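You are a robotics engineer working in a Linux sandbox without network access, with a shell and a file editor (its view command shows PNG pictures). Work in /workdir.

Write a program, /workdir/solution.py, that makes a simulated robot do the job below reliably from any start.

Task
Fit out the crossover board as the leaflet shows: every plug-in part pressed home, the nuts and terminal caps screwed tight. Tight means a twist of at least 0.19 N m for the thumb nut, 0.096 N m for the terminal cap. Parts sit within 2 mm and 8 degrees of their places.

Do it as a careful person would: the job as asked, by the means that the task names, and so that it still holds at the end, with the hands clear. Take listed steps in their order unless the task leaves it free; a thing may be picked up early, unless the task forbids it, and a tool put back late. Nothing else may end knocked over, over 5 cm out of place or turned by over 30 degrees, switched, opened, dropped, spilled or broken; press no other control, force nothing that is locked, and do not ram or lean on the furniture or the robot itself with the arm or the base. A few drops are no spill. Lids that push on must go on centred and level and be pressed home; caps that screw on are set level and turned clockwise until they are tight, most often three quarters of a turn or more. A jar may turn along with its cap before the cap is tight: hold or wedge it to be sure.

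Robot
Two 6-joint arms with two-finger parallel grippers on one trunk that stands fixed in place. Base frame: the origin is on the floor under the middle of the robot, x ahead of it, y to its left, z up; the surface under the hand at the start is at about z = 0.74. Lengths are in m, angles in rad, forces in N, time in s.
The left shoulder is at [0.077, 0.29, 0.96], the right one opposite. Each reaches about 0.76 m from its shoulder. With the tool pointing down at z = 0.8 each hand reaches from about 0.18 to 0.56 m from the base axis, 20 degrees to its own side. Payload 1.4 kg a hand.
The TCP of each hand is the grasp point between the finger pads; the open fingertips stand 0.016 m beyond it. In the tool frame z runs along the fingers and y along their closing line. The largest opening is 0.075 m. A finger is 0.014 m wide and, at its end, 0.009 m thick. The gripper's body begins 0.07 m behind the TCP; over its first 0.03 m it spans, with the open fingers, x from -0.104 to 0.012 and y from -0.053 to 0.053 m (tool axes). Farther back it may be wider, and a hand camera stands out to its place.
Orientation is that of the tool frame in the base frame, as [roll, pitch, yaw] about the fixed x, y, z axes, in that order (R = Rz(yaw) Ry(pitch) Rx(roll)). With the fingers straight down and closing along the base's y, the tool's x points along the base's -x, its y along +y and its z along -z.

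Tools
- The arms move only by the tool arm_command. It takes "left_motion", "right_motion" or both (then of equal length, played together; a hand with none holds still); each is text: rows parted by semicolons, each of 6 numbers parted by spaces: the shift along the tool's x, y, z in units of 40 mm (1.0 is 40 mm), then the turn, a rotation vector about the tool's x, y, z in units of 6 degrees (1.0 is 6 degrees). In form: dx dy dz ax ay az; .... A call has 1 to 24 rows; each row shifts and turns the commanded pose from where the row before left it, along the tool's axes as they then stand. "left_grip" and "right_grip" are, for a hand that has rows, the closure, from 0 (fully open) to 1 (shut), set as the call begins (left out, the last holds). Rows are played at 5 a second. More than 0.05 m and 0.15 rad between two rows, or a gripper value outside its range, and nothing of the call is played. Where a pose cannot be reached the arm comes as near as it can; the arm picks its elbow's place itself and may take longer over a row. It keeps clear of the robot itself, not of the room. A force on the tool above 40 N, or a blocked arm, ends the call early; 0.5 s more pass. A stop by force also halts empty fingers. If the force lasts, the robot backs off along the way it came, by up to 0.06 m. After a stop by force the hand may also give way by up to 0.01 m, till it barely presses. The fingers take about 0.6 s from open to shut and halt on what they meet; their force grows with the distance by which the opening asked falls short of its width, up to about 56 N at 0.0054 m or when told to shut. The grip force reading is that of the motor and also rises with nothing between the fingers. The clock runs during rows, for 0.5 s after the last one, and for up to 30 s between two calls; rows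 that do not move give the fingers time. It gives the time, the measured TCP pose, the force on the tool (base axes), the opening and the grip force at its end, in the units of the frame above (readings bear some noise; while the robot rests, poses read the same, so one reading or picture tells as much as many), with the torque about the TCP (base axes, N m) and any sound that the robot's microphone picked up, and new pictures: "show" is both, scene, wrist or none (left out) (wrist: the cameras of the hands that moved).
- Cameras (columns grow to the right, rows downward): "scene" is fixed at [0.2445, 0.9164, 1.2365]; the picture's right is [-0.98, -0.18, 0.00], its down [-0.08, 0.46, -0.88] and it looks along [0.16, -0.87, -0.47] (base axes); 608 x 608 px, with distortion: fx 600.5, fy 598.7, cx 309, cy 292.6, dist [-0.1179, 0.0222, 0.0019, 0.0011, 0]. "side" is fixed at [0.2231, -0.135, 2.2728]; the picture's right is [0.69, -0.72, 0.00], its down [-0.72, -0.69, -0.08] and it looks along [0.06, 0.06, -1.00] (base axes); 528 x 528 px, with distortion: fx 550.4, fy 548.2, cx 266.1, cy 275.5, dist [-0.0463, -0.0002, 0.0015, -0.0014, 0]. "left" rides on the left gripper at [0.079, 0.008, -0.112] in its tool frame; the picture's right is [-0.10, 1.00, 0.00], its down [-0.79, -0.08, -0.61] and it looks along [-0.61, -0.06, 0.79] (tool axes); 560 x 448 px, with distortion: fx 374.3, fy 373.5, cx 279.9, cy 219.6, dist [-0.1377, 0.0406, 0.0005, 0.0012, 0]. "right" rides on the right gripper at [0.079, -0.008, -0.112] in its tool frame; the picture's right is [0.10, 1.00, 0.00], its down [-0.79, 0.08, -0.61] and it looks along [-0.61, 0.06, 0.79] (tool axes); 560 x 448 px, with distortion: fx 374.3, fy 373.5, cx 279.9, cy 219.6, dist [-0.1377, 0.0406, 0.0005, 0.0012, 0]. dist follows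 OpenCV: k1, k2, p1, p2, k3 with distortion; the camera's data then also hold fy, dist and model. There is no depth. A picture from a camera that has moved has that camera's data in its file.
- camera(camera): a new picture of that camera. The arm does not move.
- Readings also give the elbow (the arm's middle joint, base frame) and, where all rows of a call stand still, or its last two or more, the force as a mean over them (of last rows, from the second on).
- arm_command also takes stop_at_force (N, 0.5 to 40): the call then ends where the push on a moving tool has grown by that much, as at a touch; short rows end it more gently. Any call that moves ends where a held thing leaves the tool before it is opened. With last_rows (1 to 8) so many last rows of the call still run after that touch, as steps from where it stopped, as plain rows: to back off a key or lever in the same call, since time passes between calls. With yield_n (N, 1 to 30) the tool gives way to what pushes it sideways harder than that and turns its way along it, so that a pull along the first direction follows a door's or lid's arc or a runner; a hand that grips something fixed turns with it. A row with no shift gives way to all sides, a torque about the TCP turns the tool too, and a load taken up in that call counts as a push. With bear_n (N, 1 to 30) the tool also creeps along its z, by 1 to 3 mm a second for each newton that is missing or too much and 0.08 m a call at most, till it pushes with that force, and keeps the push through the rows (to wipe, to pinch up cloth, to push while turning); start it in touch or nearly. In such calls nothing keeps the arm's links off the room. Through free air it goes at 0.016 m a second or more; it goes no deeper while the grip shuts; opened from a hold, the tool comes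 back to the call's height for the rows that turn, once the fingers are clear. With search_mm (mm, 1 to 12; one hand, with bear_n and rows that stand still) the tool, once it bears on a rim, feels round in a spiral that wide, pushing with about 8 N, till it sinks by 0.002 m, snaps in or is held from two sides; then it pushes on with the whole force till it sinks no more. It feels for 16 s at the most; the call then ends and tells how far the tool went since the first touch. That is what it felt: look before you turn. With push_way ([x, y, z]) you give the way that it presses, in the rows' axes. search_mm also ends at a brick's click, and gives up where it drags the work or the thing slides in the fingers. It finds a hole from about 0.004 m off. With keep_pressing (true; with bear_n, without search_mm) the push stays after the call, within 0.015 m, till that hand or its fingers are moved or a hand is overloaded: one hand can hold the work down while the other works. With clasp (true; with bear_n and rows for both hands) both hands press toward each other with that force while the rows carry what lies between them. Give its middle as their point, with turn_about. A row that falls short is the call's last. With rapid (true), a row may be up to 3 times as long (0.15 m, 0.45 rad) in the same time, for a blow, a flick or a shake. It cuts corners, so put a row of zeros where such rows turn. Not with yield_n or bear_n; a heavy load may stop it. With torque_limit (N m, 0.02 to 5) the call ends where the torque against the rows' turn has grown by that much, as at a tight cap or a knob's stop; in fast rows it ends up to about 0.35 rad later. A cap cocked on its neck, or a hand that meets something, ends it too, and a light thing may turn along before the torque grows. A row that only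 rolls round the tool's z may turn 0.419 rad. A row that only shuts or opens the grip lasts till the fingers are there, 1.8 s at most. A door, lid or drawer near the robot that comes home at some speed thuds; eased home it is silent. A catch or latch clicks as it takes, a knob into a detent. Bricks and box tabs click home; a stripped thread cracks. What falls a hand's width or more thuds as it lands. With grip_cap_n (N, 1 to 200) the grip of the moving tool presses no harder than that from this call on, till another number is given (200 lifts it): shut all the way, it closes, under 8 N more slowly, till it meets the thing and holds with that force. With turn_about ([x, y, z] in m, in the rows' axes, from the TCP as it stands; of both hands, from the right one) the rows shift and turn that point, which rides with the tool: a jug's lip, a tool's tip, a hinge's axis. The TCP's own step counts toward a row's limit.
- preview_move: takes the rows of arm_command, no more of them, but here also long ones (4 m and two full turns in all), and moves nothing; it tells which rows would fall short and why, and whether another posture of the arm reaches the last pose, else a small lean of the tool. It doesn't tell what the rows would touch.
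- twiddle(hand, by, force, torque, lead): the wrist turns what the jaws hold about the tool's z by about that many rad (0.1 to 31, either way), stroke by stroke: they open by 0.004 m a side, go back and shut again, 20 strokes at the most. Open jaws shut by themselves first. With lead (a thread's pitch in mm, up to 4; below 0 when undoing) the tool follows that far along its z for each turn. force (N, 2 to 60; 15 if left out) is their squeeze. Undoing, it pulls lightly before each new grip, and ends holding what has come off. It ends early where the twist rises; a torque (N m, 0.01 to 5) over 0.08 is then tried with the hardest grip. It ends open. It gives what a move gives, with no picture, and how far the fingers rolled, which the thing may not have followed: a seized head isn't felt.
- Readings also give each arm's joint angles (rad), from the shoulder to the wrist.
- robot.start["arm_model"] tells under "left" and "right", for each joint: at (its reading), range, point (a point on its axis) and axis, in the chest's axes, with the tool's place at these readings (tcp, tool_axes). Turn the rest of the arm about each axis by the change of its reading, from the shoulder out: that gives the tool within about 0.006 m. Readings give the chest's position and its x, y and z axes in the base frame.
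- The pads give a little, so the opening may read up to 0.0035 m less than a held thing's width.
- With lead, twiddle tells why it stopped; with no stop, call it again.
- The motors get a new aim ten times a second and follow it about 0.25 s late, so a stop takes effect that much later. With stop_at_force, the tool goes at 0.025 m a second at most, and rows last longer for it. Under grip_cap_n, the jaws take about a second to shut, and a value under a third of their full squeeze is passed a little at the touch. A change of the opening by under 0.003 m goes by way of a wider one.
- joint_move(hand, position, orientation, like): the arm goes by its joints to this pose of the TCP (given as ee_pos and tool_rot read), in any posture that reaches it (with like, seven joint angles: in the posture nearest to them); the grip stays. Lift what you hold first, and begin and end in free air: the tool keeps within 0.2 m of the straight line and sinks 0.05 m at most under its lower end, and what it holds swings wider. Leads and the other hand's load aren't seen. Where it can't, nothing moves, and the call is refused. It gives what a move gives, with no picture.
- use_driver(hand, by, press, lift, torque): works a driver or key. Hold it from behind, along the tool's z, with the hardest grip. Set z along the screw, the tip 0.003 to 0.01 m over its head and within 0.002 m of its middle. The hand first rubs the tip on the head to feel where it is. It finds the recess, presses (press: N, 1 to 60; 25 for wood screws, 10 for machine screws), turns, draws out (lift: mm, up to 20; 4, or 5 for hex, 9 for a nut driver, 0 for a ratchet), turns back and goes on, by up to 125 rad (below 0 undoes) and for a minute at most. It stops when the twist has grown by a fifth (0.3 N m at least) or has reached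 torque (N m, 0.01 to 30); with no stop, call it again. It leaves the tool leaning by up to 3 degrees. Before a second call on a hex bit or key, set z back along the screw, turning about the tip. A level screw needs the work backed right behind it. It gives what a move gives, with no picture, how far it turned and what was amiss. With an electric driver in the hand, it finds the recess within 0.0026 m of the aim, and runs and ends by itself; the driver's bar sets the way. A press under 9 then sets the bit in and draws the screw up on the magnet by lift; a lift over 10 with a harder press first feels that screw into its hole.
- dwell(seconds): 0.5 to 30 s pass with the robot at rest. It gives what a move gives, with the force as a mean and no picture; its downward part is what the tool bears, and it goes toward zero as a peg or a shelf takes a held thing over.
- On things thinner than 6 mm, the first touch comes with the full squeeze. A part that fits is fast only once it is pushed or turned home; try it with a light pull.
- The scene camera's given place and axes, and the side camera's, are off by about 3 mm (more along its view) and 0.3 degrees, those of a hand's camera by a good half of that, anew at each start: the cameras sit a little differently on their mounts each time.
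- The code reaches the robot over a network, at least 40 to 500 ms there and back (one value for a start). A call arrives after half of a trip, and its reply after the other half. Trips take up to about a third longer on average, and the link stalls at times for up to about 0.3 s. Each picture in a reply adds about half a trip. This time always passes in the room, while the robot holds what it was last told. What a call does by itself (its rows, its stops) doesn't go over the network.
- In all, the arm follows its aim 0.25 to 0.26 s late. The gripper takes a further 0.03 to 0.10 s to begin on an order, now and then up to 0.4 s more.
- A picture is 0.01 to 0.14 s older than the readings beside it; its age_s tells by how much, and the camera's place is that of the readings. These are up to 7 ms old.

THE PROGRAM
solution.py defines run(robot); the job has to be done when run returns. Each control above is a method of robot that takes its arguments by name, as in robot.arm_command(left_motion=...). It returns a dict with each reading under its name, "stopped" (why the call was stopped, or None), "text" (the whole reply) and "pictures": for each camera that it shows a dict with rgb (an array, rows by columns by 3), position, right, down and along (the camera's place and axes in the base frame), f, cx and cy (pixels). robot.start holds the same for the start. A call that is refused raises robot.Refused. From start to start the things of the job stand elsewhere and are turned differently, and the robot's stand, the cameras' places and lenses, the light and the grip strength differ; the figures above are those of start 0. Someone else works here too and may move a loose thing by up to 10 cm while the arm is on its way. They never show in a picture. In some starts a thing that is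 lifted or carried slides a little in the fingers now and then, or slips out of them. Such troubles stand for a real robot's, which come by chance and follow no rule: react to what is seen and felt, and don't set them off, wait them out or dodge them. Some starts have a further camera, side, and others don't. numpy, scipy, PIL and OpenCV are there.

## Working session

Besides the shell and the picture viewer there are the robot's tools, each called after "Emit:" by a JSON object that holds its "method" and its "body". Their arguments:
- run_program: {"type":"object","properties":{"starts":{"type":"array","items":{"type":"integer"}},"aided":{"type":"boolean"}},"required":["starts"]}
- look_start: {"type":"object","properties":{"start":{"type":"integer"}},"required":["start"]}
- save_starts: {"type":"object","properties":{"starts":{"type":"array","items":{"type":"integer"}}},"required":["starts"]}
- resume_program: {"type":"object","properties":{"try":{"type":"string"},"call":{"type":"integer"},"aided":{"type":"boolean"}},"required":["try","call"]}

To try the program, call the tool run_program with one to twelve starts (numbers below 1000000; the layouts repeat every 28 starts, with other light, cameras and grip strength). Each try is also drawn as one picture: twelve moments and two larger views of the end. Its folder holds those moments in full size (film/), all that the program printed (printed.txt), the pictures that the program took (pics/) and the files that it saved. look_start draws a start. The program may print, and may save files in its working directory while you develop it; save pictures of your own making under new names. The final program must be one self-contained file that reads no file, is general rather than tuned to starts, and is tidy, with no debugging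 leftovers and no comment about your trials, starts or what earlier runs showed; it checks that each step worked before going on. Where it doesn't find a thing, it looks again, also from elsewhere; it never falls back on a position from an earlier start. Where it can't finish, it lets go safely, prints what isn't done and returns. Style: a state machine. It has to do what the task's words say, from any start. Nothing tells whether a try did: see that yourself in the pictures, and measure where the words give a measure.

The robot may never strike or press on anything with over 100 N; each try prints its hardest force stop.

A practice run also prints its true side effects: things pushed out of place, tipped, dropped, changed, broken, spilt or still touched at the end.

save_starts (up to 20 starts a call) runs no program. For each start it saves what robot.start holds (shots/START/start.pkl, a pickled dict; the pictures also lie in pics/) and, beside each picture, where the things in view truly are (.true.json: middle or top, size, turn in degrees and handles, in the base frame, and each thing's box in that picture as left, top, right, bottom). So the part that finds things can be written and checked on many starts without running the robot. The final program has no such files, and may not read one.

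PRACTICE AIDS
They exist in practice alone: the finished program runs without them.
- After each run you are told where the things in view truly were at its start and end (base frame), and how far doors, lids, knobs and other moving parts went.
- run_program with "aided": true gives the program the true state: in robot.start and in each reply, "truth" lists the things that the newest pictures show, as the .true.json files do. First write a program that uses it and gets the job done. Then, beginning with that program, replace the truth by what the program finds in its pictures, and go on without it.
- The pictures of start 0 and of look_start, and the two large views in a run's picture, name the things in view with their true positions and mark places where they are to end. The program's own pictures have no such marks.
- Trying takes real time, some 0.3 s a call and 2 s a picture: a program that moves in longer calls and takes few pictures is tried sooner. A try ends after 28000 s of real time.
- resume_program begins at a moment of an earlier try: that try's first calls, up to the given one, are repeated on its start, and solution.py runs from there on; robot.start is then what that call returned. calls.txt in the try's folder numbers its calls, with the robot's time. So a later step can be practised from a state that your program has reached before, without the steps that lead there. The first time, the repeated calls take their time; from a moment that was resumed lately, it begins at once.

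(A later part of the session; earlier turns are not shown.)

```bash
cd /workdir; cat src/h_rig.py src/i_move.py
```

```text
from g_space import *


# ----------------------------------------------------------------- the arms

STICTION = np.array([3.0, 7.0, 5.0, 4.0, 4.5, 4.5]) * 1e-3
STIFFNESS = np.array([80, 80, 80, 10, 10, 10.0])
ROW_UNITS = np.repeat([40, 6 * DEG], 3)
ROW_SHIFT, ROW_TURN = 42.0, 0.135


class Trouble(Exception):
    """A step did not work out."""


class Arm:
    """One arm: its readings, the aim that its motors hold, and what it carries."""

    def __init__(self, side, calibration, reply):
        self.side, self.calibration = side, calibration
        self.joints = self.aim = inverse(inv(ARM_BASE[side]) @ read_pose(reply, side))
        self.heading = self.sense = np.zeros(6)
        self.trim = np.eye(4)
        self.load = None
        self.clear_opening = None
        self.read(reply)

    def read(self, reply):
        joints = inverse(inv(ARM_BASE[self.side]) @ read_pose(reply, self.side))
        self.sense = np.clip(self.sense + self.heading * np.abs(joints - self.joints) / 0.003, -1, 1)
        self.joints = joints
        self.opening = 1000 * reply[self.side + '_grip_width']
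        self.squeeze = reply[self.side + '_grasp_force']
        self.force = np.array(reply.get(self.side + '_mean force', reply[self.side + '_wrist_force']), float)

    def aim_through(self, aims):
        """The rows of arm_command that take the motors through these aims."""
        aims = np.vstack([self.aim, aims])
        for step in np.diff(aims, axis=0):
            self.heading = np.where(np.abs(step) > 0.0005, np.sign(step), self.heading)
        self.aim = aims[-1]
        poses = forward(aims)
        rows = untwist(inv(poses[:-1]) @ poses[1:]) / ROW_UNITS
        return ';'.join(' '.join(f'{value:.6f}' for value in row) for row in rows)

    @property
    def pose(self):
        return self.calibration.tool(self.side, self.joints, self.sense) @ self.trim

    @property
    def has_lost_load(self):
        return bool(self.load) and self.opening < 4

    @property
    def mount(self):
        return self.calibration.arms[self.side]['mount']

    @property
    def hand(self):
        return Hand(self.pose, self.opening)

    def solve(self, pose):
        return self.calibration.joints(self.side, pose @ inv(self.trim))

    def tool(self, joints):
        return self.calibration.tool(self.side, joints)

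    def links(self, joints):
        balls = link_balls(self.calibration.true_joints(self.side, joints))
        balls[..., :3] = apply(self.calibration.arms[self.side]['origin'], balls[..., :3])
        return balls

    def balls(self, joints, opening=None):
        """The whole arm, with what it carries, as balls."""
        hand = hand_balls(self.opening if opening is None else opening)
        if self.load:
            hand = np.vstack([hand, place_balls(self.load.in_hand, part_balls(self.load.kind))])
        return np.concatenate([self.links(joints), place_balls(self.tool(joints), hand)], -2)

    def can_take(self, joints, room=0.05):
        """Whether the joints are in range, with the hand clear of its own arm."""
        fine = joint_room(joints) > room
        links = link_balls(joints[fine])
        fine[fine] = ((ball_gaps(place_balls(forward(joints[fine]), BODY_BALLS[[0, 2, -1]]), links[:, :6]) > 5)
                      & (links[:, 6, 0] * np.cos(joints[fine][:, 0]) + links[:, 6, 1] * np.sin(joints[fine][:, 0]) > 90))
        return fine

    def strain(self, joints, point, force, torque=(0, 0, 0)):
        """How far beyond the joints the motors have to aim for a force (N) at a point of the tool, and a torque (N m)."""
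        poses = self.tool(joints[..., None, :] + 1e-4 * np.vstack([np.zeros(6), np.eye(6)])) @ shift(point)
        moves = untwist(inv(poses[..., :1, :, :]) @ poses[..., 1:, :, :]) / 1e-4
        axes = np.swapaxes(poses[..., 0, :3, :3], -1, -2)
        wrench = np.concatenate([axes @ np.multiply(force, 1e-3)[..., None], axes @ np.asarray(torque, float)[..., None]], -2)
        return (moves @ wrench)[..., 0] / STIFFNESS

    def aims(self, path):
        """Aims that draw the joints along the path in spite of their friction."""
        slack, aims = self.aim - self.joints, []
        for joints, step in zip(path, np.diff(np.vstack([self.joints, path]), axis=0)):
            slack = np.clip(slack + 1.5 * step, np.minimum(slack, -STICTION), np.maximum(slack, STICTION))
            aims.append(joints + slack)
        return np.array(aims)


def pace(paths, speed=1.0):
    """Dense joint paths of any lengths as rows of one length that start and end gently."""
    fine = np.linspace(0, 1, 100)

    def at(path, shares):
        return np.stack([np.interp(shares, np.linspace(0, 1, len(path)), column) for column in path.T], -1)

    effort = 1e-6
    for path in paths.values():
        poses = forward(at(path, fine))
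        steps = untwist(inv(poses[:-1]) @ poses[1:])
        effort = np.maximum(effort, np.maximum(norm(steps[:, :3]) / ROW_SHIFT, norm(steps[:, 3:]) / ROW_TURN))
    spent = np.concatenate([[0], np.cumsum(effort)])
    count = int(spent[-1] / speed * 1.1 + 1.7)
    weights = np.minimum(1, 0.5 * np.minimum(np.arange(count) + 1.2, count - np.arange(count)))
    shares = np.interp(np.cumsum(weights) / weights.sum() * spent[-1], spent, fine)
    return {key: at(path, shares) for key, path in paths.items()}


class Rig:
    """Both arms, moved and read in the board frame."""

    def __init__(self, robot):
        self.robot = robot
        self.calibration = Calibration()
        self.arms = [Arm(side, self.calibration, robot.start) for side in SIDES]

    def other(self, arm):
        return self.arms[1 - self.arms.index(arm)]

    def call(self, tool, **arguments):
        reply = getattr(self.robot, tool)(**arguments)
        for arm in self.arms:
            arm.read(reply)
        return reply

    def play(self, aims, grips=None, hold=0, show='none', **options):
        """Send the motors through the aims; grips are openings in mm. Only a torque limit may end the move early."""
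        aims = {arm: np.vstack([rows] + [rows[-1:]] * hold) for arm, rows in aims.items()}
        count = len(next(iter(aims.values())))
        for first in range(0, count, 24):
            arguments = {arm.side + '_grip': float(np.clip(1 - opening / OPEN, 0, 1)) for arm, opening in (grips or {}).items()}
            before = {arm: arm.aim for arm in aims}
            for arm, rows in aims.items():
                arguments[arm.side + '_motion'] = arm.aim_through(rows[first:first + 24])
            try:
                reply = self.call('arm_command', show=show if first + 24 >= count else 'none', **arguments, **options)
            except self.robot.Refused as refusal:
                for arm in aims:
                    arm.aim = before[arm]
                raise Trouble(f'a move was refused: {refusal}')
            if reply['stopped']:
                for arm in aims:
                    arm.aim = arm.joints.copy()
                if 'torque grew' not in reply['stopped']:
                    raise Trouble('a move was ' + reply['stopped'])
                break
        if any(arm.has_lost_load for arm in self.arms):
            raise Trouble('the part has slipped out of the fingers')
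        return reply

    @staticmethod
    def anchor(*arms):
        """Take it that the motors aim near to where the joints are."""
        for arm in arms:
            arm.aim = arm.joints + np.clip(arm.aim - arm.joints, -1.5 * STICTION, 1.5 * STICTION)

    def follow(self, paths, speed=1.0, **options):
        """Move the arms together along joint paths."""
        rows = pace({arm: np.vstack([arm.joints, path]) for arm, path in paths.items()}, speed)
        return self.play({arm: arm.aims(path) for arm, path in rows.items()}, **options)

    def press(self, arm, point, force, torque=(0, 0, 0), rows=3, **options):
        """Stay put, and build up a force at a point of the tool, and a torque."""
        goal = arm.joints + arm.strain(arm.joints, point, force, torque)
        return self.play({arm: np.linspace(arm.aim, goal, rows + 1)[1:]}, hold=2, **options)

    def line(self, arm, pose):
        path = arm.solve(between(arm.pose, pose, 8))
        if joint_room(path).min() < -0.02:
            raise Trouble('a pose is out of reach')
        return path

    def slide(self, arm, pose, speed=0.3, **options):
        """Move the tool on a straight line."""
        return self.follow({arm: self.line(arm, pose)}, speed, **options)

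    def settle(self, arm, pose, focus=(0, 0, FINGER_TIP), within=1.0, tries=3):
        """Nudge the tool until its point focus is where pose puts it; returns the miss that is left."""
        focus = np.asarray(focus, float)
        for attempt in range(tries + 1):
            miss = apply(pose, focus) - apply(arm.pose, focus)
            if attempt == tries or not within < norm(miss) < 6:
                return miss
            self.play({arm: (arm.aim + arm.solve(shift(0.8 * miss) @ arm.pose) - arm.solve(arm.pose))[None]}, hold=1)

    def grip(self, arm, opening, **options):
        return self.play({arm: arm.aim[None]}, {arm: opening}, **options)

    def view(self, arm, picture):
        view = View(picture, arm.pose @ arm.mount)
        view.free = hand_mask(view, arm.mount, arm.opening + 2 * bool(arm.load))
        view.cover(np.vstack([arm.links(arm.joints)[:6], self.other(arm).balls(self.other(arm).joints)]))
        view.hands = [each.hand for each in self.arms]
        return view

    def learn(self, arm, view, solids):
        """Look for the board in a fresh view; where it shows, improve the calibration and the view's pose."""
        calibration, side = self.calibration, arm.side
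        if view.sees(view.project(PRINT_LINES[:, 2])).sum() < 14:
            return False
        found = track_board(view, solids, np.clip(2 * calibration.doubt(side, arm.joints), 1.5, 8))
        if found is None:
            return False
        pose, information = found[:2]
        calibration.add(side, arm.joints, arm.sense, pose, information)
        calibration.fit(1)
        expected = calibration.camera(side, arm.joints, arm.sense) @ PIVOT
        gain = np.linalg.solve(information + np.linalg.inv(3 * calibration.MISFIT), information)
        view.pose = expected @ twist(gain @ untwist(inv(expected) @ pose @ PIVOT)) @ inv(PIVOT)
        arm.trim = inv(calibration.tool(side, arm.joints, arm.sense)) @ view.pose @ inv(arm.mount)
        view.hands = [each.hand for each in self.arms]
        return True
from h_rig import *
from itertools import islice


# ------------------------------------------------------- moving about the bench

PARKED = {side: inverse(inv(ARM_BASE[side]) @ downward([290, 440 * sign, 1000], 0.3 * sign))
          for side, sign in zip(SIDES, (1, -1))}
TRAVEL_GAP = 14.0


class Part:
    """A part, with its pose on the bench or in a hand.

    The score tells how well pictures bear the pose out; rough means that only its whereabouts are known."""

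    def __init__(self, kind, pose, score=0.0, rough=False):
        self.kind, self.pose, self.score, self.rough = kind, pose, score, rough
        self.sure = self.pins_known = False
        self.in_hand = self.place = None
        self.failures = 0

    @property
    def upright(self):
        return self.pose[2, 2] > 0.9

    @property
    def solids(self):
        kind = self.kind
        if self.rough:
            return [Solid(shift(self.pose[:3, 3]), [norm(kind.half[1:]) + 3] * 2 + [kind.half.max() + 5], True)]
        body = Solid(self.pose, kind.half, kind.round)
        if not kind.pitch or self.place:
            return [body]
        pins = self.pose @ shift([0, 0, -kind.half[2] - PIN_LENGTH / 2])
        return [body, Solid(pins, [1, kind.pitch / 2 + 1, PIN_LENGTH / 2])]


class Mover(Rig):
    """The rig, with what it knows of the things around it."""

    def __init__(self, robot):
        super().__init__(robot)
        self.parts = []
        self.backdrop = [BACK_OF_BENCH]
        self.random = np.random.default_rng(0)

    def things(self, skip=None):
        """What stands on the board and the table."""
        return FITTINGS + [solid for part in self.parts if part is not skip and part.in_hand is None for solid in part.solids]

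    def obstacles(self, skip=None):
        pedestal = Solid(self.calibration.arms['base'] @ PEDESTAL.pose, PEDESTAL.half)
        return [TABLE_TOP, pedestal] + self.backdrop + BOARD + RAILS + self.things(skip)

    def room(self, arm, joints, opening=None, skip=None):
        """How far the arm keeps from the obstacles at each set of joint angles."""
        return gaps(arm.balls(joints, opening)[..., 1:, :], self.obstacles(skip))

    @staticmethod
    def room_between(a, a_joints, b, b_joints):
        """How far two arms keep from each other."""
        a_balls, b_balls, links = a.balls(a_joints), b.balls(b_joints), len(LINK_BALLS) + 2
        return np.min([hand_gaps(a_balls, b.tool(b_joints), b.opening), hand_gaps(b_balls, a.tool(a_joints), a.opening),
                       ball_gaps(a_balls[..., :links, :], b_balls[..., :links, :]) - 10], 0)

    def raised(self, arm, joints, height):
        lifted = self.calibration.joints(arm.side, shift([0, 0, height]) @ arm.tool(joints))
        return lifted if joint_room(lifted) > 0.02 else np.clip(joints + np.array([0, -1.5, 1, 0, 0, 0]) * height / 400,
                                                                JOINT_LOW + 0.03, JOINT_HIGH - 0.03)

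    def routes(self, arm, goal, opening=None):
        """Joint paths to the goal that keep clear of the obstacles, the plainest first."""
        start = arm.joints
        detours = [[]]
        for height in (50, 110):
            up, over = self.raised(arm, start, height), self.raised(arm, goal, height)
            detours += [[self.raised(arm, (start + goal) / 2, height)], [up], [over], [up, over]]
        detours += [[up, PARKED[arm.side], over]]
        detours += [[up, (up + over) / 2 + self.random.normal(0, 0.4, 6), over] for _ in range(25)]
        for detour in detours:
            path = interpolate([start] + detour + [goal])
            if arm.can_take(path[2:-2], -0.03).all():
                room = self.room(arm, path, opening)
                if keeps_clear(room, TRAVEL_GAP):
                    yield path

    def travel(self, goals, grips=None, **options):
        """Take one arm or both to joint angles; an arm without a goal makes way if it has to."""
        grips = grips or {}
        goals = {arm: goals.get(arm, arm.joints) for arm in self.arms} | goals
        moving = [arm for arm in self.arms if goals[arm] is not arm.joints]
        openings = {arm: max(arm.opening, grips.get(arm, 0)) for arm in self.arms}
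        paths = {arm: next(self.routes(arm, goals[arm], openings[arm]), None) for arm in moving}
        if any(path is None for path in paths.values()):
            raise Trouble('there is no clear way')
        if not self.pass_each_other(paths):
            idle = self.other(moving[0]) if len(moving) == 1 else None
            aside = {idle: next(self.routes(idle, PARKED[idle.side]), idle.joints[None])} if idle else {}
            if not (idle and self.pass_each_other(paths | aside)):
                return self.travel_in_turn({arm: goals[arm] for arm in moving}, grips, **options)
            paths |= aside
        return self.run_paths(paths, grips, **options)

    def run_paths(self, paths, grips=None, **options):
        for arm in paths:
            arm.trim = np.eye(4)
        reply = self.follow(paths, grips={arm: grips[arm] for arm in grips or {} if arm in paths}, hold=1, **options)
        self.anchor(*paths)
        return reply

    def pass_each_other(self, paths):
        rows = pace({arm: paths.get(arm, np.array([arm.joints] * 2)) for arm in self.arms}, 0.6)
        a, b = (np.vstack([arm.joints, rows[arm]]) for arm in self.arms)
        return keeps_clear(self.room_between(self.arms[0], a, self.arms[1], b), 20)

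    def travel_in_turn(self, goals, grips, **options):
        """Park whichever arm is in the way, then move one arm after the other."""
        waiting, reply = list(goals), None
        unparked = [arm for arm in self.arms[::-1] if arm not in goals] + waiting[::-1]
        while waiting:
            moves = [(arm, goals[arm], waiting) for arm in waiting] + [(arm, PARKED[arm.side], unparked) for arm in unparked]
            for arm, goal, queue in moves:
                others = [each for each in waiting if each is not arm]
                blocked = self.room_between(arm, goal, self.other(arm), self.other(arm).joints) < 2
                if blocked or (queue is unparked and arm in goals and arm not in waiting):
                    continue
                routes = islice(self.routes(arm, goal, max(arm.opening, grips.get(arm, 0))), 8)
                path = next((path for path in routes if self.pass_each_other({arm: path})), None)
                if path is not None:
                    last = queue is waiting and not others
                    reply = self.run_paths({arm: path}, grips, **(options if last else {}))
                    queue.remove(arm)
                    break
            else:
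                raise Trouble('the arms are in each other\'s way')
        return reply

    def picture(self, camera, reply=None):
        """The camera's picture in the reply, or else a new one."""
        return (reply or {}).get('pictures', {}).get(camera) or self.robot.camera(camera=camera)['pictures'][camera]

    def look(self, arm, reply=None):
        view = self.view(arm, self.picture(arm.side, reply))
        carried = [Solid(each.pose @ each.load.in_hand, each.load.kind.half + 2, each.load.kind.round)
                   for each in self.arms if each.load]
        self.learn(arm, view, self.things() + carried + [self.other(arm).hand] * self.are_close())
        return view

    def are_close(self):
        return bool(norm(self.arms[0].pose[:3, 3] - self.arms[1].pose[:3, 3]) < 330)

    def viewpoints(self, arm, target, distances=(180, 240), elevations=(55, 88), apart_from=(), aims=(2, 19), count=1):
        """Joint angles at which the hand's camera has the target ahead of its fingers, the nearest first."""
        draw = lambda low, high: self.random.uniform(low, high, 3000)
        bearing = turn(2, draw(-np.pi, np.pi)) @ turn(1, (90 + draw(*elevations)) * DEG)
        cameras = (shift(target) @ bearing @ shift(-draw(*distances)[:, None] * EZ) @ turn(2, draw(-np.pi, np.pi))
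                   @ turn(0, -draw(*aims) * DEG))
        joints = self.calibration.joints(arm.side, cameras @ inv(arm.mount))
        cost = norm((joints - arm.joints) * [2, 2, 1.5, 1, 1, 0.7]) + 0.004 * norm(cameras[:, :3, 3] - target)
        cost += 2 * np.maximum(0.6 + (cameras @ inv(arm.mount))[:, 2, 2], 0)
        for view in apart_from:
            cost += 6 * np.maximum(0.55 - norm(unit(view.eye - target) + bearing[:, :3, 2]), 0)
        order = np.flatnonzero(arm.can_take(joints, 0.06))
        order, found = order[np.argsort(cost[order])], []
        for batch in (order[:8], order[8:80]):
            if len(batch) and len(found) < count:
                found += list(joints[batch[self.room(arm, joints[batch], None if arm.load else OPEN) > 20]])
        return found[:count]

    def look_from(self, arm, joints):
        return self.look(arm, self.go_alone(arm, joints, None if arm.load else OPEN))

    def go_alone(self, arm, joints, opening=None):
        """Take an arm to joint angles and a picture from there, with the other arm out of the way."""
        idle = self.other(arm)
        goals = {arm: joints} | ({idle: PARKED[idle.side]} if np.abs(idle.joints - PARKED[idle.side]).max() > 0.1 else {})
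        return self.travel(goals, {arm: opening} if opening else {}, show='wrist' if len(goals) == 1 else 'none')


def keeps_clear(room, gap):
    """Whether a path keeps the gap, or near its ends at least no less than the ends themselves."""
    steps = np.arange(len(room))
    return bool(np.all(room >= np.minimum(gap, np.minimum(room[0] + steps, room[-1] + steps[::-1]) - 1.5)))
```

```bash
cd /workdir; cat src/j_grasp.py
```

```text
from i_move import *
import heapq
from functools import partial


# ------------------------------------------------------------------- grasps
# A grasp is the tool's pose in the part's frame.

APPROACH = 42.0
MARGINS = (7.0, 4.5, 3.0)
PASSING_COST = 4.0


class Grasps:
    """A set of grasps of one kind of part, each with the width held and a cost."""

    def __init__(self, kind, poses, cost=None):
        self.kind, self.poses = kind, poses
        x, y, z = np.abs(poses[:, :3, 1]).T
        across = kind.size[0] * np.hypot(x, y) if kind.round else kind.size[0] * x + kind.size[1] * y
        self.width = across + z * (kind.size[2] + PIN_LENGTH * bool(kind.pitch))
        self.cost = np.zeros(len(poses)) if cost is None else cost

    def __len__(self):
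        return len(self.poses)

    def __getitem__(self, which):
        return Grasps(self.kind, self.poses[which], self.cost[which])

    def plus(self, cost):
        """The grasps that stay possible when a further cost is added, the cheapest first."""
        total = self.cost + cost
        return Grasps(self.kind, self.poses, total)[np.argsort(total)[:np.isfinite(total).sum()]]

    def firmness(self):
        """The area (mm2) of the part's flank that lies well inside the pads."""
        half = self.kind.half
        low, high = self.kind.flank
        up, across = np.linspace(low + 0.5, high - 0.5, 12), np.linspace(-0.9, 0.9, 1 if self.kind.round else 8)
        breadth = np.full(len(self), 5.0) if self.kind.round else half[:2].sum() - self.width / 2
        sideways = np.cross(self.poses[:, :3, 1], EZ) * (breadth * (not self.kind.round))[:, None]
        points = (up[:, None, None] * EZ + across[:, None] * sideways[:, None, None]).reshape(len(self), -1, 3)
        x, _, z = np.moveaxis(apply(inv(self.poses), points), -1, 0)
        depth = np.min([7 - np.abs(x), FINGER_TIP - z, z + 8], 0)
        return np.clip(depth / 3, 0, 1).mean(1) * 2 * (high - low) * breadth

    def tip_heights(self):
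        """How far the fingers stay above the part's bottom."""
        return apply(self.poses, FINGER_POINTS)[..., 2].min(1) + self.kind.half[2]

    def varied(self, count):
        """The cheapest few for each direction of the tool and each height of the fingertips on a plug-in part."""
        heights = np.round((self.poses[:, 2, 3] + FINGER_TIP * self.poses[:, 2, 2]) / 3) * bool(self.kind.pitch)
        return self.first_of(np.c_[np.round(self.poses[:, :3, 1:3].reshape(-1, 6), 2), heights], count)

    def first_of(self, keys, count=1):
        """The cheapest few for each row of keys, the cheapest first."""
        group = np.unique(keys + 0.0, axis=0, return_inverse=True)[1].ravel()
        order = np.lexsort((self.cost, group))
        return self[order[np.arange(len(order)) - np.searchsorted(group[order], group[order]) < count]].plus(0)


def grasp_family(kind, closings, approach, tilts, offsets, depth_step):
    """Grasps that close along the given axes and come from near the given direction, all in the part's frame."""
    reach = norm(kind.half)
    places = shift([[x, 0, z] for x in offsets for z in np.arange(-reach - 12, reach - 8, depth_step)])
    turns = np.array([frame(np.cross(closing, approach), approach - closing * (closing @ approach), np.zeros(3))
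                      for closing in closings])
    grasps = Grasps(kind, ((turns[:, None] @ turn(1, np.array(tilts) * DEG))[:, :, None] @ places).reshape(-1, 4, 4))
    firmness = grasps.firmness()
    return grasps.plus(np.where(firmness > 24, 60 / (firmness + 1), np.inf))


def closing_axes(kind, count=12):
    angles = np.arange(count if kind.round else 4) * 2 * np.pi / (count if kind.round else 4)
    return np.stack([np.cos(angles), np.sin(angles), 0 * angles], -1)


def from_above(grasps):
    """Those grasps that leave the foot of an upright part free, and bear on its middle."""
    heights, middle = grasps.tip_heights(), apply(grasps.poses, np.array([[0, 0, 8.0]]))[:, 0, :2]
    return grasps.plus(np.where(heights > 2.4, ramp(heights, 4.5, 2) + 0.01 * norm(middle) ** 2, np.inf))


@lru_cache(None)
def head_grasps(kind):
    """Grasps with which a part may be fitted; for a part without pins, all close along its y."""
    closings, offsets = (closing_axes(kind), (-4, 0, 4)) if kind.pitch else ([EY], (0,))
    return from_above(grasp_family(kind, closings, -EZ, (-35, -25, -12, 0, 12, 25, 35), offsets, 1.0)).varied(1)


@lru_cache(None)
def passing_grasps(kind):
    """Grasps from the sides and from below, for a hand that holds a part only until the other takes it back."""
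    families = [grasp_family(kind, closing_axes(kind, 8), -EZ, tilts, offsets, 1.5)
                for tilts, offsets in (((90, 270), np.array([1.5, 4.5]) - kind.half[2]), ((180,), (0,)))]
    poses, cost = (np.concatenate([getattr(family, name) for family in families]) for name in ('poses', 'cost'))
    return Grasps(kind, poses, cost).plus(0.02 * np.sum(poses[:, :3, 2] * poses[:, :3, 3], -1) + 0.5).varied(1)


def square_grasps(part):
    """Grasps from above that close squarely on the flanks of a loose part."""
    kind, down = part.kind, -part.pose[2, :3]
    if kind.round and abs(down[2]) < 0.8:
        closings = np.outer([1, -1], unit(np.cross(down, EZ)))
    else:
        closings = [axis for axis in closing_axes(kind, 24) if abs(axis @ down) < 0.75]
    grasps = grasp_family(kind, closings, down, range(-40, 41, 10), range(-12, 13, 3) if len(closings) < 5 else (0,), 1.0)
    return from_above(grasps) if part.upright and not kind.pitch else grasps


def makeshift_grasps(part, lean=0.0):
    """Grasps from above that close in any direction, lean off the level; good enough to move a part to a better place."""
    kind = part.kind
    turns = downward(part.pose[:3, 3], np.arange(0, 360, 10)[:, None] * DEG, np.arange(-40, 41, 10) * DEG).reshape(-1, 4, 4)
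    turns = inv(part.pose) @ turns @ turn(0, lean)
    turns = turns @ shift(np.outer(turns[:, 2, 1], [0, -PIN_LENGTH / 2 * bool(kind.pitch), 0]))
    poses = (turns[:, None] @ shift([[x, 0, z] for x in (-6, -3, 0, 3, 6) for z in np.arange(-22, -5, 1.5)])).reshape(-1, 4, 4)
    line = np.linspace(-0.8, 0.8, 4)
    x, y, z = np.moveaxis(apply(inv(poses), np.stack(np.meshgrid(line, line, line), -1).reshape(-1, 3) * kind.half), -1, 0)
    between = np.clip(np.minimum(8.5 - np.abs(x), FINGER_TIP - z) / 3, 0, 1)
    held = 2 * np.prod(kind.size) ** (2 / 3) * np.minimum(*[(between * (side * (y - y.mean(1, keepdims=True)) > 0)).mean(1) for side in (1, -1)])
    along = np.abs(poses[:, :3, 1])
    square = np.maximum(np.hypot(along[:, 0], along[:, 1]), along[:, 2]) if kind.round else along.max(1)
    return Grasps(kind, poses).plus(np.where(held > 50, 200 / (held + 1) + 7 * (1 - square) + 0.7 * along[:, 2], np.inf))


def hands_apart(kind, grasp, others):
    """How far two hands keep from each other when the part goes from the grasp to each of the others."""
    width = Grasps(kind, grasp[None]).width[0]
    relative = inv(grasp) @ others.poses
    room = np.full(len(others), -1.0)
    for taken in np.unique(others.width.round()):
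        which = np.flatnonzero(others.width.round() == taken)
        gap = np.full(len(which), np.inf)
        for giver, taker, back in ((width, taken + 2 * MARGINS[1], 0), (width + 2 * MARGINS[2], taken, 0),
                                   (width, taken + 2 * MARGINS[1], 15), (width + 2 * MARGINS[2], taken, -15)):
            live = gap > 1
            poses = shift([0, 0, -min(back, 0)]) @ relative[which[live]] @ shift([0, 0, -max(back, 0)])
            gap[live] = np.minimum(gap[live], np.minimum(
                hand_gaps(place_balls(poses, hand_balls(taker)), np.eye(4), giver),
                hand_gaps(place_balls(inv(poses), hand_balls(giver)), np.eye(4), taker)))
        room[which] = gap
    return room


def takers(kind, grasp, choices):
    """Those of the choices with which the other hand can take a part over from the grasp."""
    choices = choices[choices.poses[:, :3, 2] @ grasp[:3, 2] < 0.45]
    room = hands_apart(kind, grasp, choices)
    choices = choices.plus(np.where(room > 1.8, 4 / np.maximum(room, 1), np.inf))
    return choices.first_of(np.round(choices.poses[:, :3, 1:3].reshape(-1, 6), 2))


class Planner(Mover):
    """Chooses how to take a part, and how to pass it between the hands until one can fit it."""

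    def posture_cost(self, arm, tools, lift):
        """What speaks against each tool pose; infinite if it is out of reach, also when lifted or drawn back."""
        joints = self.calibration.joints(arm.side, np.stack([tools, shift([0, 0, lift]) @ tools, tools @ shift([0, 0, -APPROACH])]))
        fine = (joint_room(joints).min(0) > 0.04) & (tools[:, 2, 2] < -0.6)
        fine[fine] = arm.can_take(joints[0, fine], 0.04)
        cost = 0.04 / np.maximum(joint_room(joints).min(0), 0.01) + 2.5 * ramp(joints[0, :, 2], 0.85, 0.4)
        return np.where(fine, cost + 5 * (1 + tools[:, 2, 2]), np.inf)

    def room_cost(self, arm, tools, openings, skip=None, backs=(0, 8, 20, APPROACH)):
        """What speaks against the room that the hand has on its way in; only the fingertips may go down to the table."""
        obstacles, room = self.obstacles(skip), np.full(len(tools), 8.0)
        balls = hand_balls(0) + np.multiply.outer(np.minimum(openings, OPEN), hand_balls(1) - hand_balls(0))
        balls[..., 3] += np.clip(0.08 * (6 - balls[..., 2]), 0, 6)
        for back in backs:
            live = np.flatnonzero(room > 1)
            there = np.concatenate([apply(tools[live] @ shift([0, 0, -back]), balls[live, :, :3]), balls[live, :, 3:]], -1)
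            room[live] = np.min([room[live], gaps(there, obstacles[1:], 8.0), 5 * gaps(there, obstacles[:1], 2.0)], 0)
        live = np.flatnonzero(room > 1)
        room[live] *= gaps(arm.links(self.calibration.joints(arm.side, tools[live]))[:, 1:], obstacles) > 8
        return np.where(room > 1, 1.5 / np.maximum(room, 1), np.inf)

    def stand_cost(self, arm, tools, openings, lift, skip=None):
        cost = self.posture_cost(arm, tools, lift)
        live = np.isfinite(cost)
        cost[live] += self.room_cost(arm, tools[live], np.broadcast_to(openings, cost.shape)[live], skip)
        return cost

    def margins(self, arm, part, grasps):
        """How much wider than the part the fingers may be on each side (zero if not at all), and the cost of that."""
        margin, cost = np.zeros(len(grasps)), np.full(len(grasps), np.inf)
        for each in MARGINS:
            todo = np.flatnonzero(margin == 0)
            cost[todo] = self.room_cost(arm, part.pose @ grasps.poses[todo], grasps.width[todo] + 2 * each, part) + 3 / each
            margin[todo[np.isfinite(cost[todo])]] = each
        return margin, cost

    def pick_grasps(self, arm, part, grasps):
        """Those of the grasps with which the arm can take a loose part up."""
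        tips = apply(part.pose @ grasps.poses, np.array([[-7, 0, FINGER_TIP], [7, 0, FINGER_TIP]]))
        grasps = grasps[tips[..., 2].min(1) > TABLE + 0.5]
        grasps = grasps.plus(self.posture_cost(arm, part.pose @ grasps.poses, 30))
        grasps = grasps[np.isfinite(self.room_cost(arm, part.pose @ grasps.poses, grasps.width + 2 * MARGINS[2], part, (0,)))]
        grasps = grasps.varied(3)[:600]
        return grasps.plus(self.margins(arm, part, grasps)[1] + self.random.uniform(0, 1.5 * part.failures, len(grasps)))

    def fitting(self, arm, place, grasps):
        """For each grasp: the cost of fitting a part with it, the part's pose for that, and how far it can be screwed."""
        kind = place.kind
        turns = np.arange(0, 360, 180 if kind.pitch else 7.5) * DEG
        poses = place.pose @ turn(2, turns)
        tools = (poses @ grasps.poses[:, None]).reshape(-1, 4, 4)
        openings = np.repeat(grasps.width, len(turns)) + 2 * MARGINS[0 if kind.torque else 2]
        cost = self.stand_cost(arm, tools, openings, place.lift + 15).reshape(len(grasps), len(turns))
        spans = np.zeros(cost.shape)
        if kind.torque:
            free = np.array([np.roll(np.isfinite(cost), steps, 1) for steps in range(1, 28)])
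            spans = np.cumprod(free, 0).sum(0) * turns[1]
            cost = np.where(spans > 0.7, cost + 8 / np.maximum(spans, 0.7), np.inf)
        best = np.arange(len(grasps)), cost.argmin(1)
        return cost[best], poses[best[1]], spans[best]

    def fitting_grasps(self, arm, place):
        grasps = head_grasps(place.kind)
        grasps = grasps.plus(self.fitting(arm, place, grasps)[0])[:200]
        if place.kind.pitch:
            return grasps
        poses = turn(2, np.arange(0, 360, 30) * DEG) @ grasps.poses[:, None]
        return Grasps(place.kind, poses.reshape(-1, 4, 4), np.repeat(grasps.cost, 12))

    def direct_grasps(self, arm, place, grasps):
        """Those of the grasps with which the arm can go on to fit the part itself."""
        grasps = grasps[grasps.poses[:, 2, 2] < -0.6]
        if not place.kind.pitch:
            grasps = grasps.first_of(np.round(grasps.poses[:, 2], 1))
        grasps = grasps[:80]
        return grasps.plus(self.fitting(arm, place, grasps)[0])

    def meetings(self, giver, grasp, taken, back=APPROACH):
        """Joint angles at which the giver offers a part in mid-air, and at which the other hand waits, back mm short of
        its pose taken; that may be a stack of poses to choose from."""
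        taker = self.other(giver)
        middle = self.calibration.arms['base'][1, 3]
        spots = self.random.uniform([-70, middle - 130, 75], [70, middle + 130, 230], (6000, 3))
        parts = twist(np.c_[spots, Rotation.random(6000, self.random).as_rotvec()])
        tools = np.stack([parts @ grasp, parts @ taken])
        tools = tools[:, np.all(tools[..., 2, 2] < 0.35, 0)]
        cost, stands = 0.002 * tools[0, :, 2, 3], []
        for arm, poses in zip((giver, taker), tools):
            joints = self.calibration.joints(arm.side, np.stack([poses, poses @ shift([0, 0, -back])]))
            room = joint_room(joints).min(0)
            cost += np.where(room > 0.08, 0.08 / np.maximum(room, 0.08) + 0.15 * norm(joints[0] - arm.joints), np.inf)
            stands.append(joints)
        order = np.argsort(cost)[:min(np.isfinite(cost).sum(), 48)]
        for best in np.split(order, [6, 18]):
            (give, leave), (take, wait) = stands[0][:, best], stands[1][:, best]
            fine = giver.can_take(give) & taker.can_take(take) & (ball_gaps(giver.links(give), taker.links(take)) > 20)
            for arm, joints in ((giver, give), (giver, leave), (taker, take), (taker, wait)):
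                fine &= self.room(arm, joints) > 20
            fine &= hand_gaps(giver.links(give), taker.tool(take), 40) > 15
            fine &= hand_gaps(taker.links(take), giver.tool(give), 40) > 15
            yield from zip(give[fine], wait[fine])

    def plan_way(self, place, starts, most=3):
        """The cheapest chain of (arm, grasp) from one of the arms' start grasps to a grasp that fits the part, with
        most handovers at most, and its cost."""
        kind, queue = place.kind, []
        finals = {arm: self.fitting_grasps(arm, place) for arm in self.arms} if most else {}
        least = {arm: grasps.cost.min(initial=np.inf) for arm, grasps in finals.items()}

        def add(cost, way, arm, grasps, done):
            ahead = 0 if done else 2.5 + min(PASSING_COST + least[self.other(arm)], 2 * PASSING_COST + 2.5 + least[arm])
            for grasp, more in zip(grasps.poses, grasps.cost):
                if np.isfinite(ahead):
                    heapq.heappush(queue, (cost + more + ahead, self.random.random(), cost + more, way + [(arm, grasp)], done))

        for arm, grasps in starts.items():
            add(0, [], arm, self.direct_grasps(arm, place, grasps)[:1], True)
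            if most:
                add(0, [], arm, grasps.varied(1)[:60], False)
        for _ in range(150):
            if not queue:
                break
            *_, cost, way, done = heapq.heappop(queue)
            arm, grasp = way[-1]
            if done and all(next(self.meetings(a, g, h), None) for (a, g), (_, h) in zip(way, way[1:])):
                return way, cost
            if not done:
                taker = self.other(arm)
                add(cost + PASSING_COST, way, taker, takers(kind, grasp, finals[taker])[:3], True)
                if len(way) < most:
                    add(cost + PASSING_COST, way, taker, takers(kind, grasp, passing_grasps(kind))[:4], False)
        return None, np.inf

    def best_way(self, part, place):
        """The chain of (arm, grasp) that takes a loose part to its place, if there is one."""
        starts = {arm: self.pick_grasps(arm, part, square_grasps(part)) for arm in self.arms}
        return self.plan_way(place, starts, 3 * (bool(part.kind.pitch) or not part.upright))[0]

    def best_shift(self, part):
        """An arm and a grasp with which a loose part can at least be moved, or None."""
        families = [square_grasps] + [partial(makeshift_grasps, lean=lean * DEG) for lean in (0, 12, -12, 20, -20)]
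        options = []
        for family in families:
            for arm in self.arms:
                grasps = self.pick_grasps(arm, part, family(part))
                options += [(cost, arm, grasp) for cost, grasp in zip(grasps.cost[:1], grasps.poses)]
            if options and min(cost for cost, *_ in options) < 4.8:
                break
        return min(options, key=lambda option: option[0])[1:] if options else None

    def free_places(self, arm, part, goal):
        """Poses in which the arm can lay its part on the open table, those with room and near the goal first."""
        kind, grasp = part.kind, inv(part.in_hand)
        spots = np.stack(np.meshgrid(np.arange(TABLE_FRONT + 20, 230, 12), np.arange(-500, 540, 12), TABLE + 8), -1).reshape(-1, 3)
        radius = kind.half[0] if kind.round and not kind.pitch else norm(kind.half[1:]) + 4
        room = gaps(np.c_[spots, np.full(len(spots), radius)][:, None], self.obstacles()[2:], 35)
        room = np.minimum(room, 3 * (spots[:, 0] - TABLE_FRONT - radius) + 10)
        cost = np.where(room > 5, 30 / np.maximum(room, 5) + 0.015 * norm((spots - goal)[:, :2]), np.inf)
        sides = [(np.eye(4), 6 * bool(kind.pitch)), (turn(0, np.pi), 5)]
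        sides += [(turn(1, np.pi / 2) @ turn(2, roll), 4 * (not kind.pitch) + 3 * (abs(np.sin(roll)) > 0.5 and not kind.round))
                  for roll in np.arange(0, 360, 15 if kind.round else 90) * DEG]
        sides = [(shift([0, 0, -8 - apply(side, part_balls(kind)[:, :3])[:, 2].min()]) @ side, extra)
                 for side, extra in sides if (side @ grasp)[2, 2] < -0.6]
        for _ in range(40 * bool(sides)):
            spot = spots[np.argmin(cost)]
            if not np.isfinite(cost.min()):
                return
            cost[norm(spots - spot) < 20] = np.inf
            poses = np.concatenate([shift(spot) @ turn(2, np.arange(0, 360, 15) * DEG) @ side for side, _ in sides])
            against = self.stand_cost(arm, shift([0, 0, 1.5]) @ poses @ grasp, arm.opening + 2 * MARGINS[2], 30)
            against += np.repeat([extra for _, extra in sides], 24)
            if against.min() < np.inf:
                yield poses[np.argmin(against)]
```

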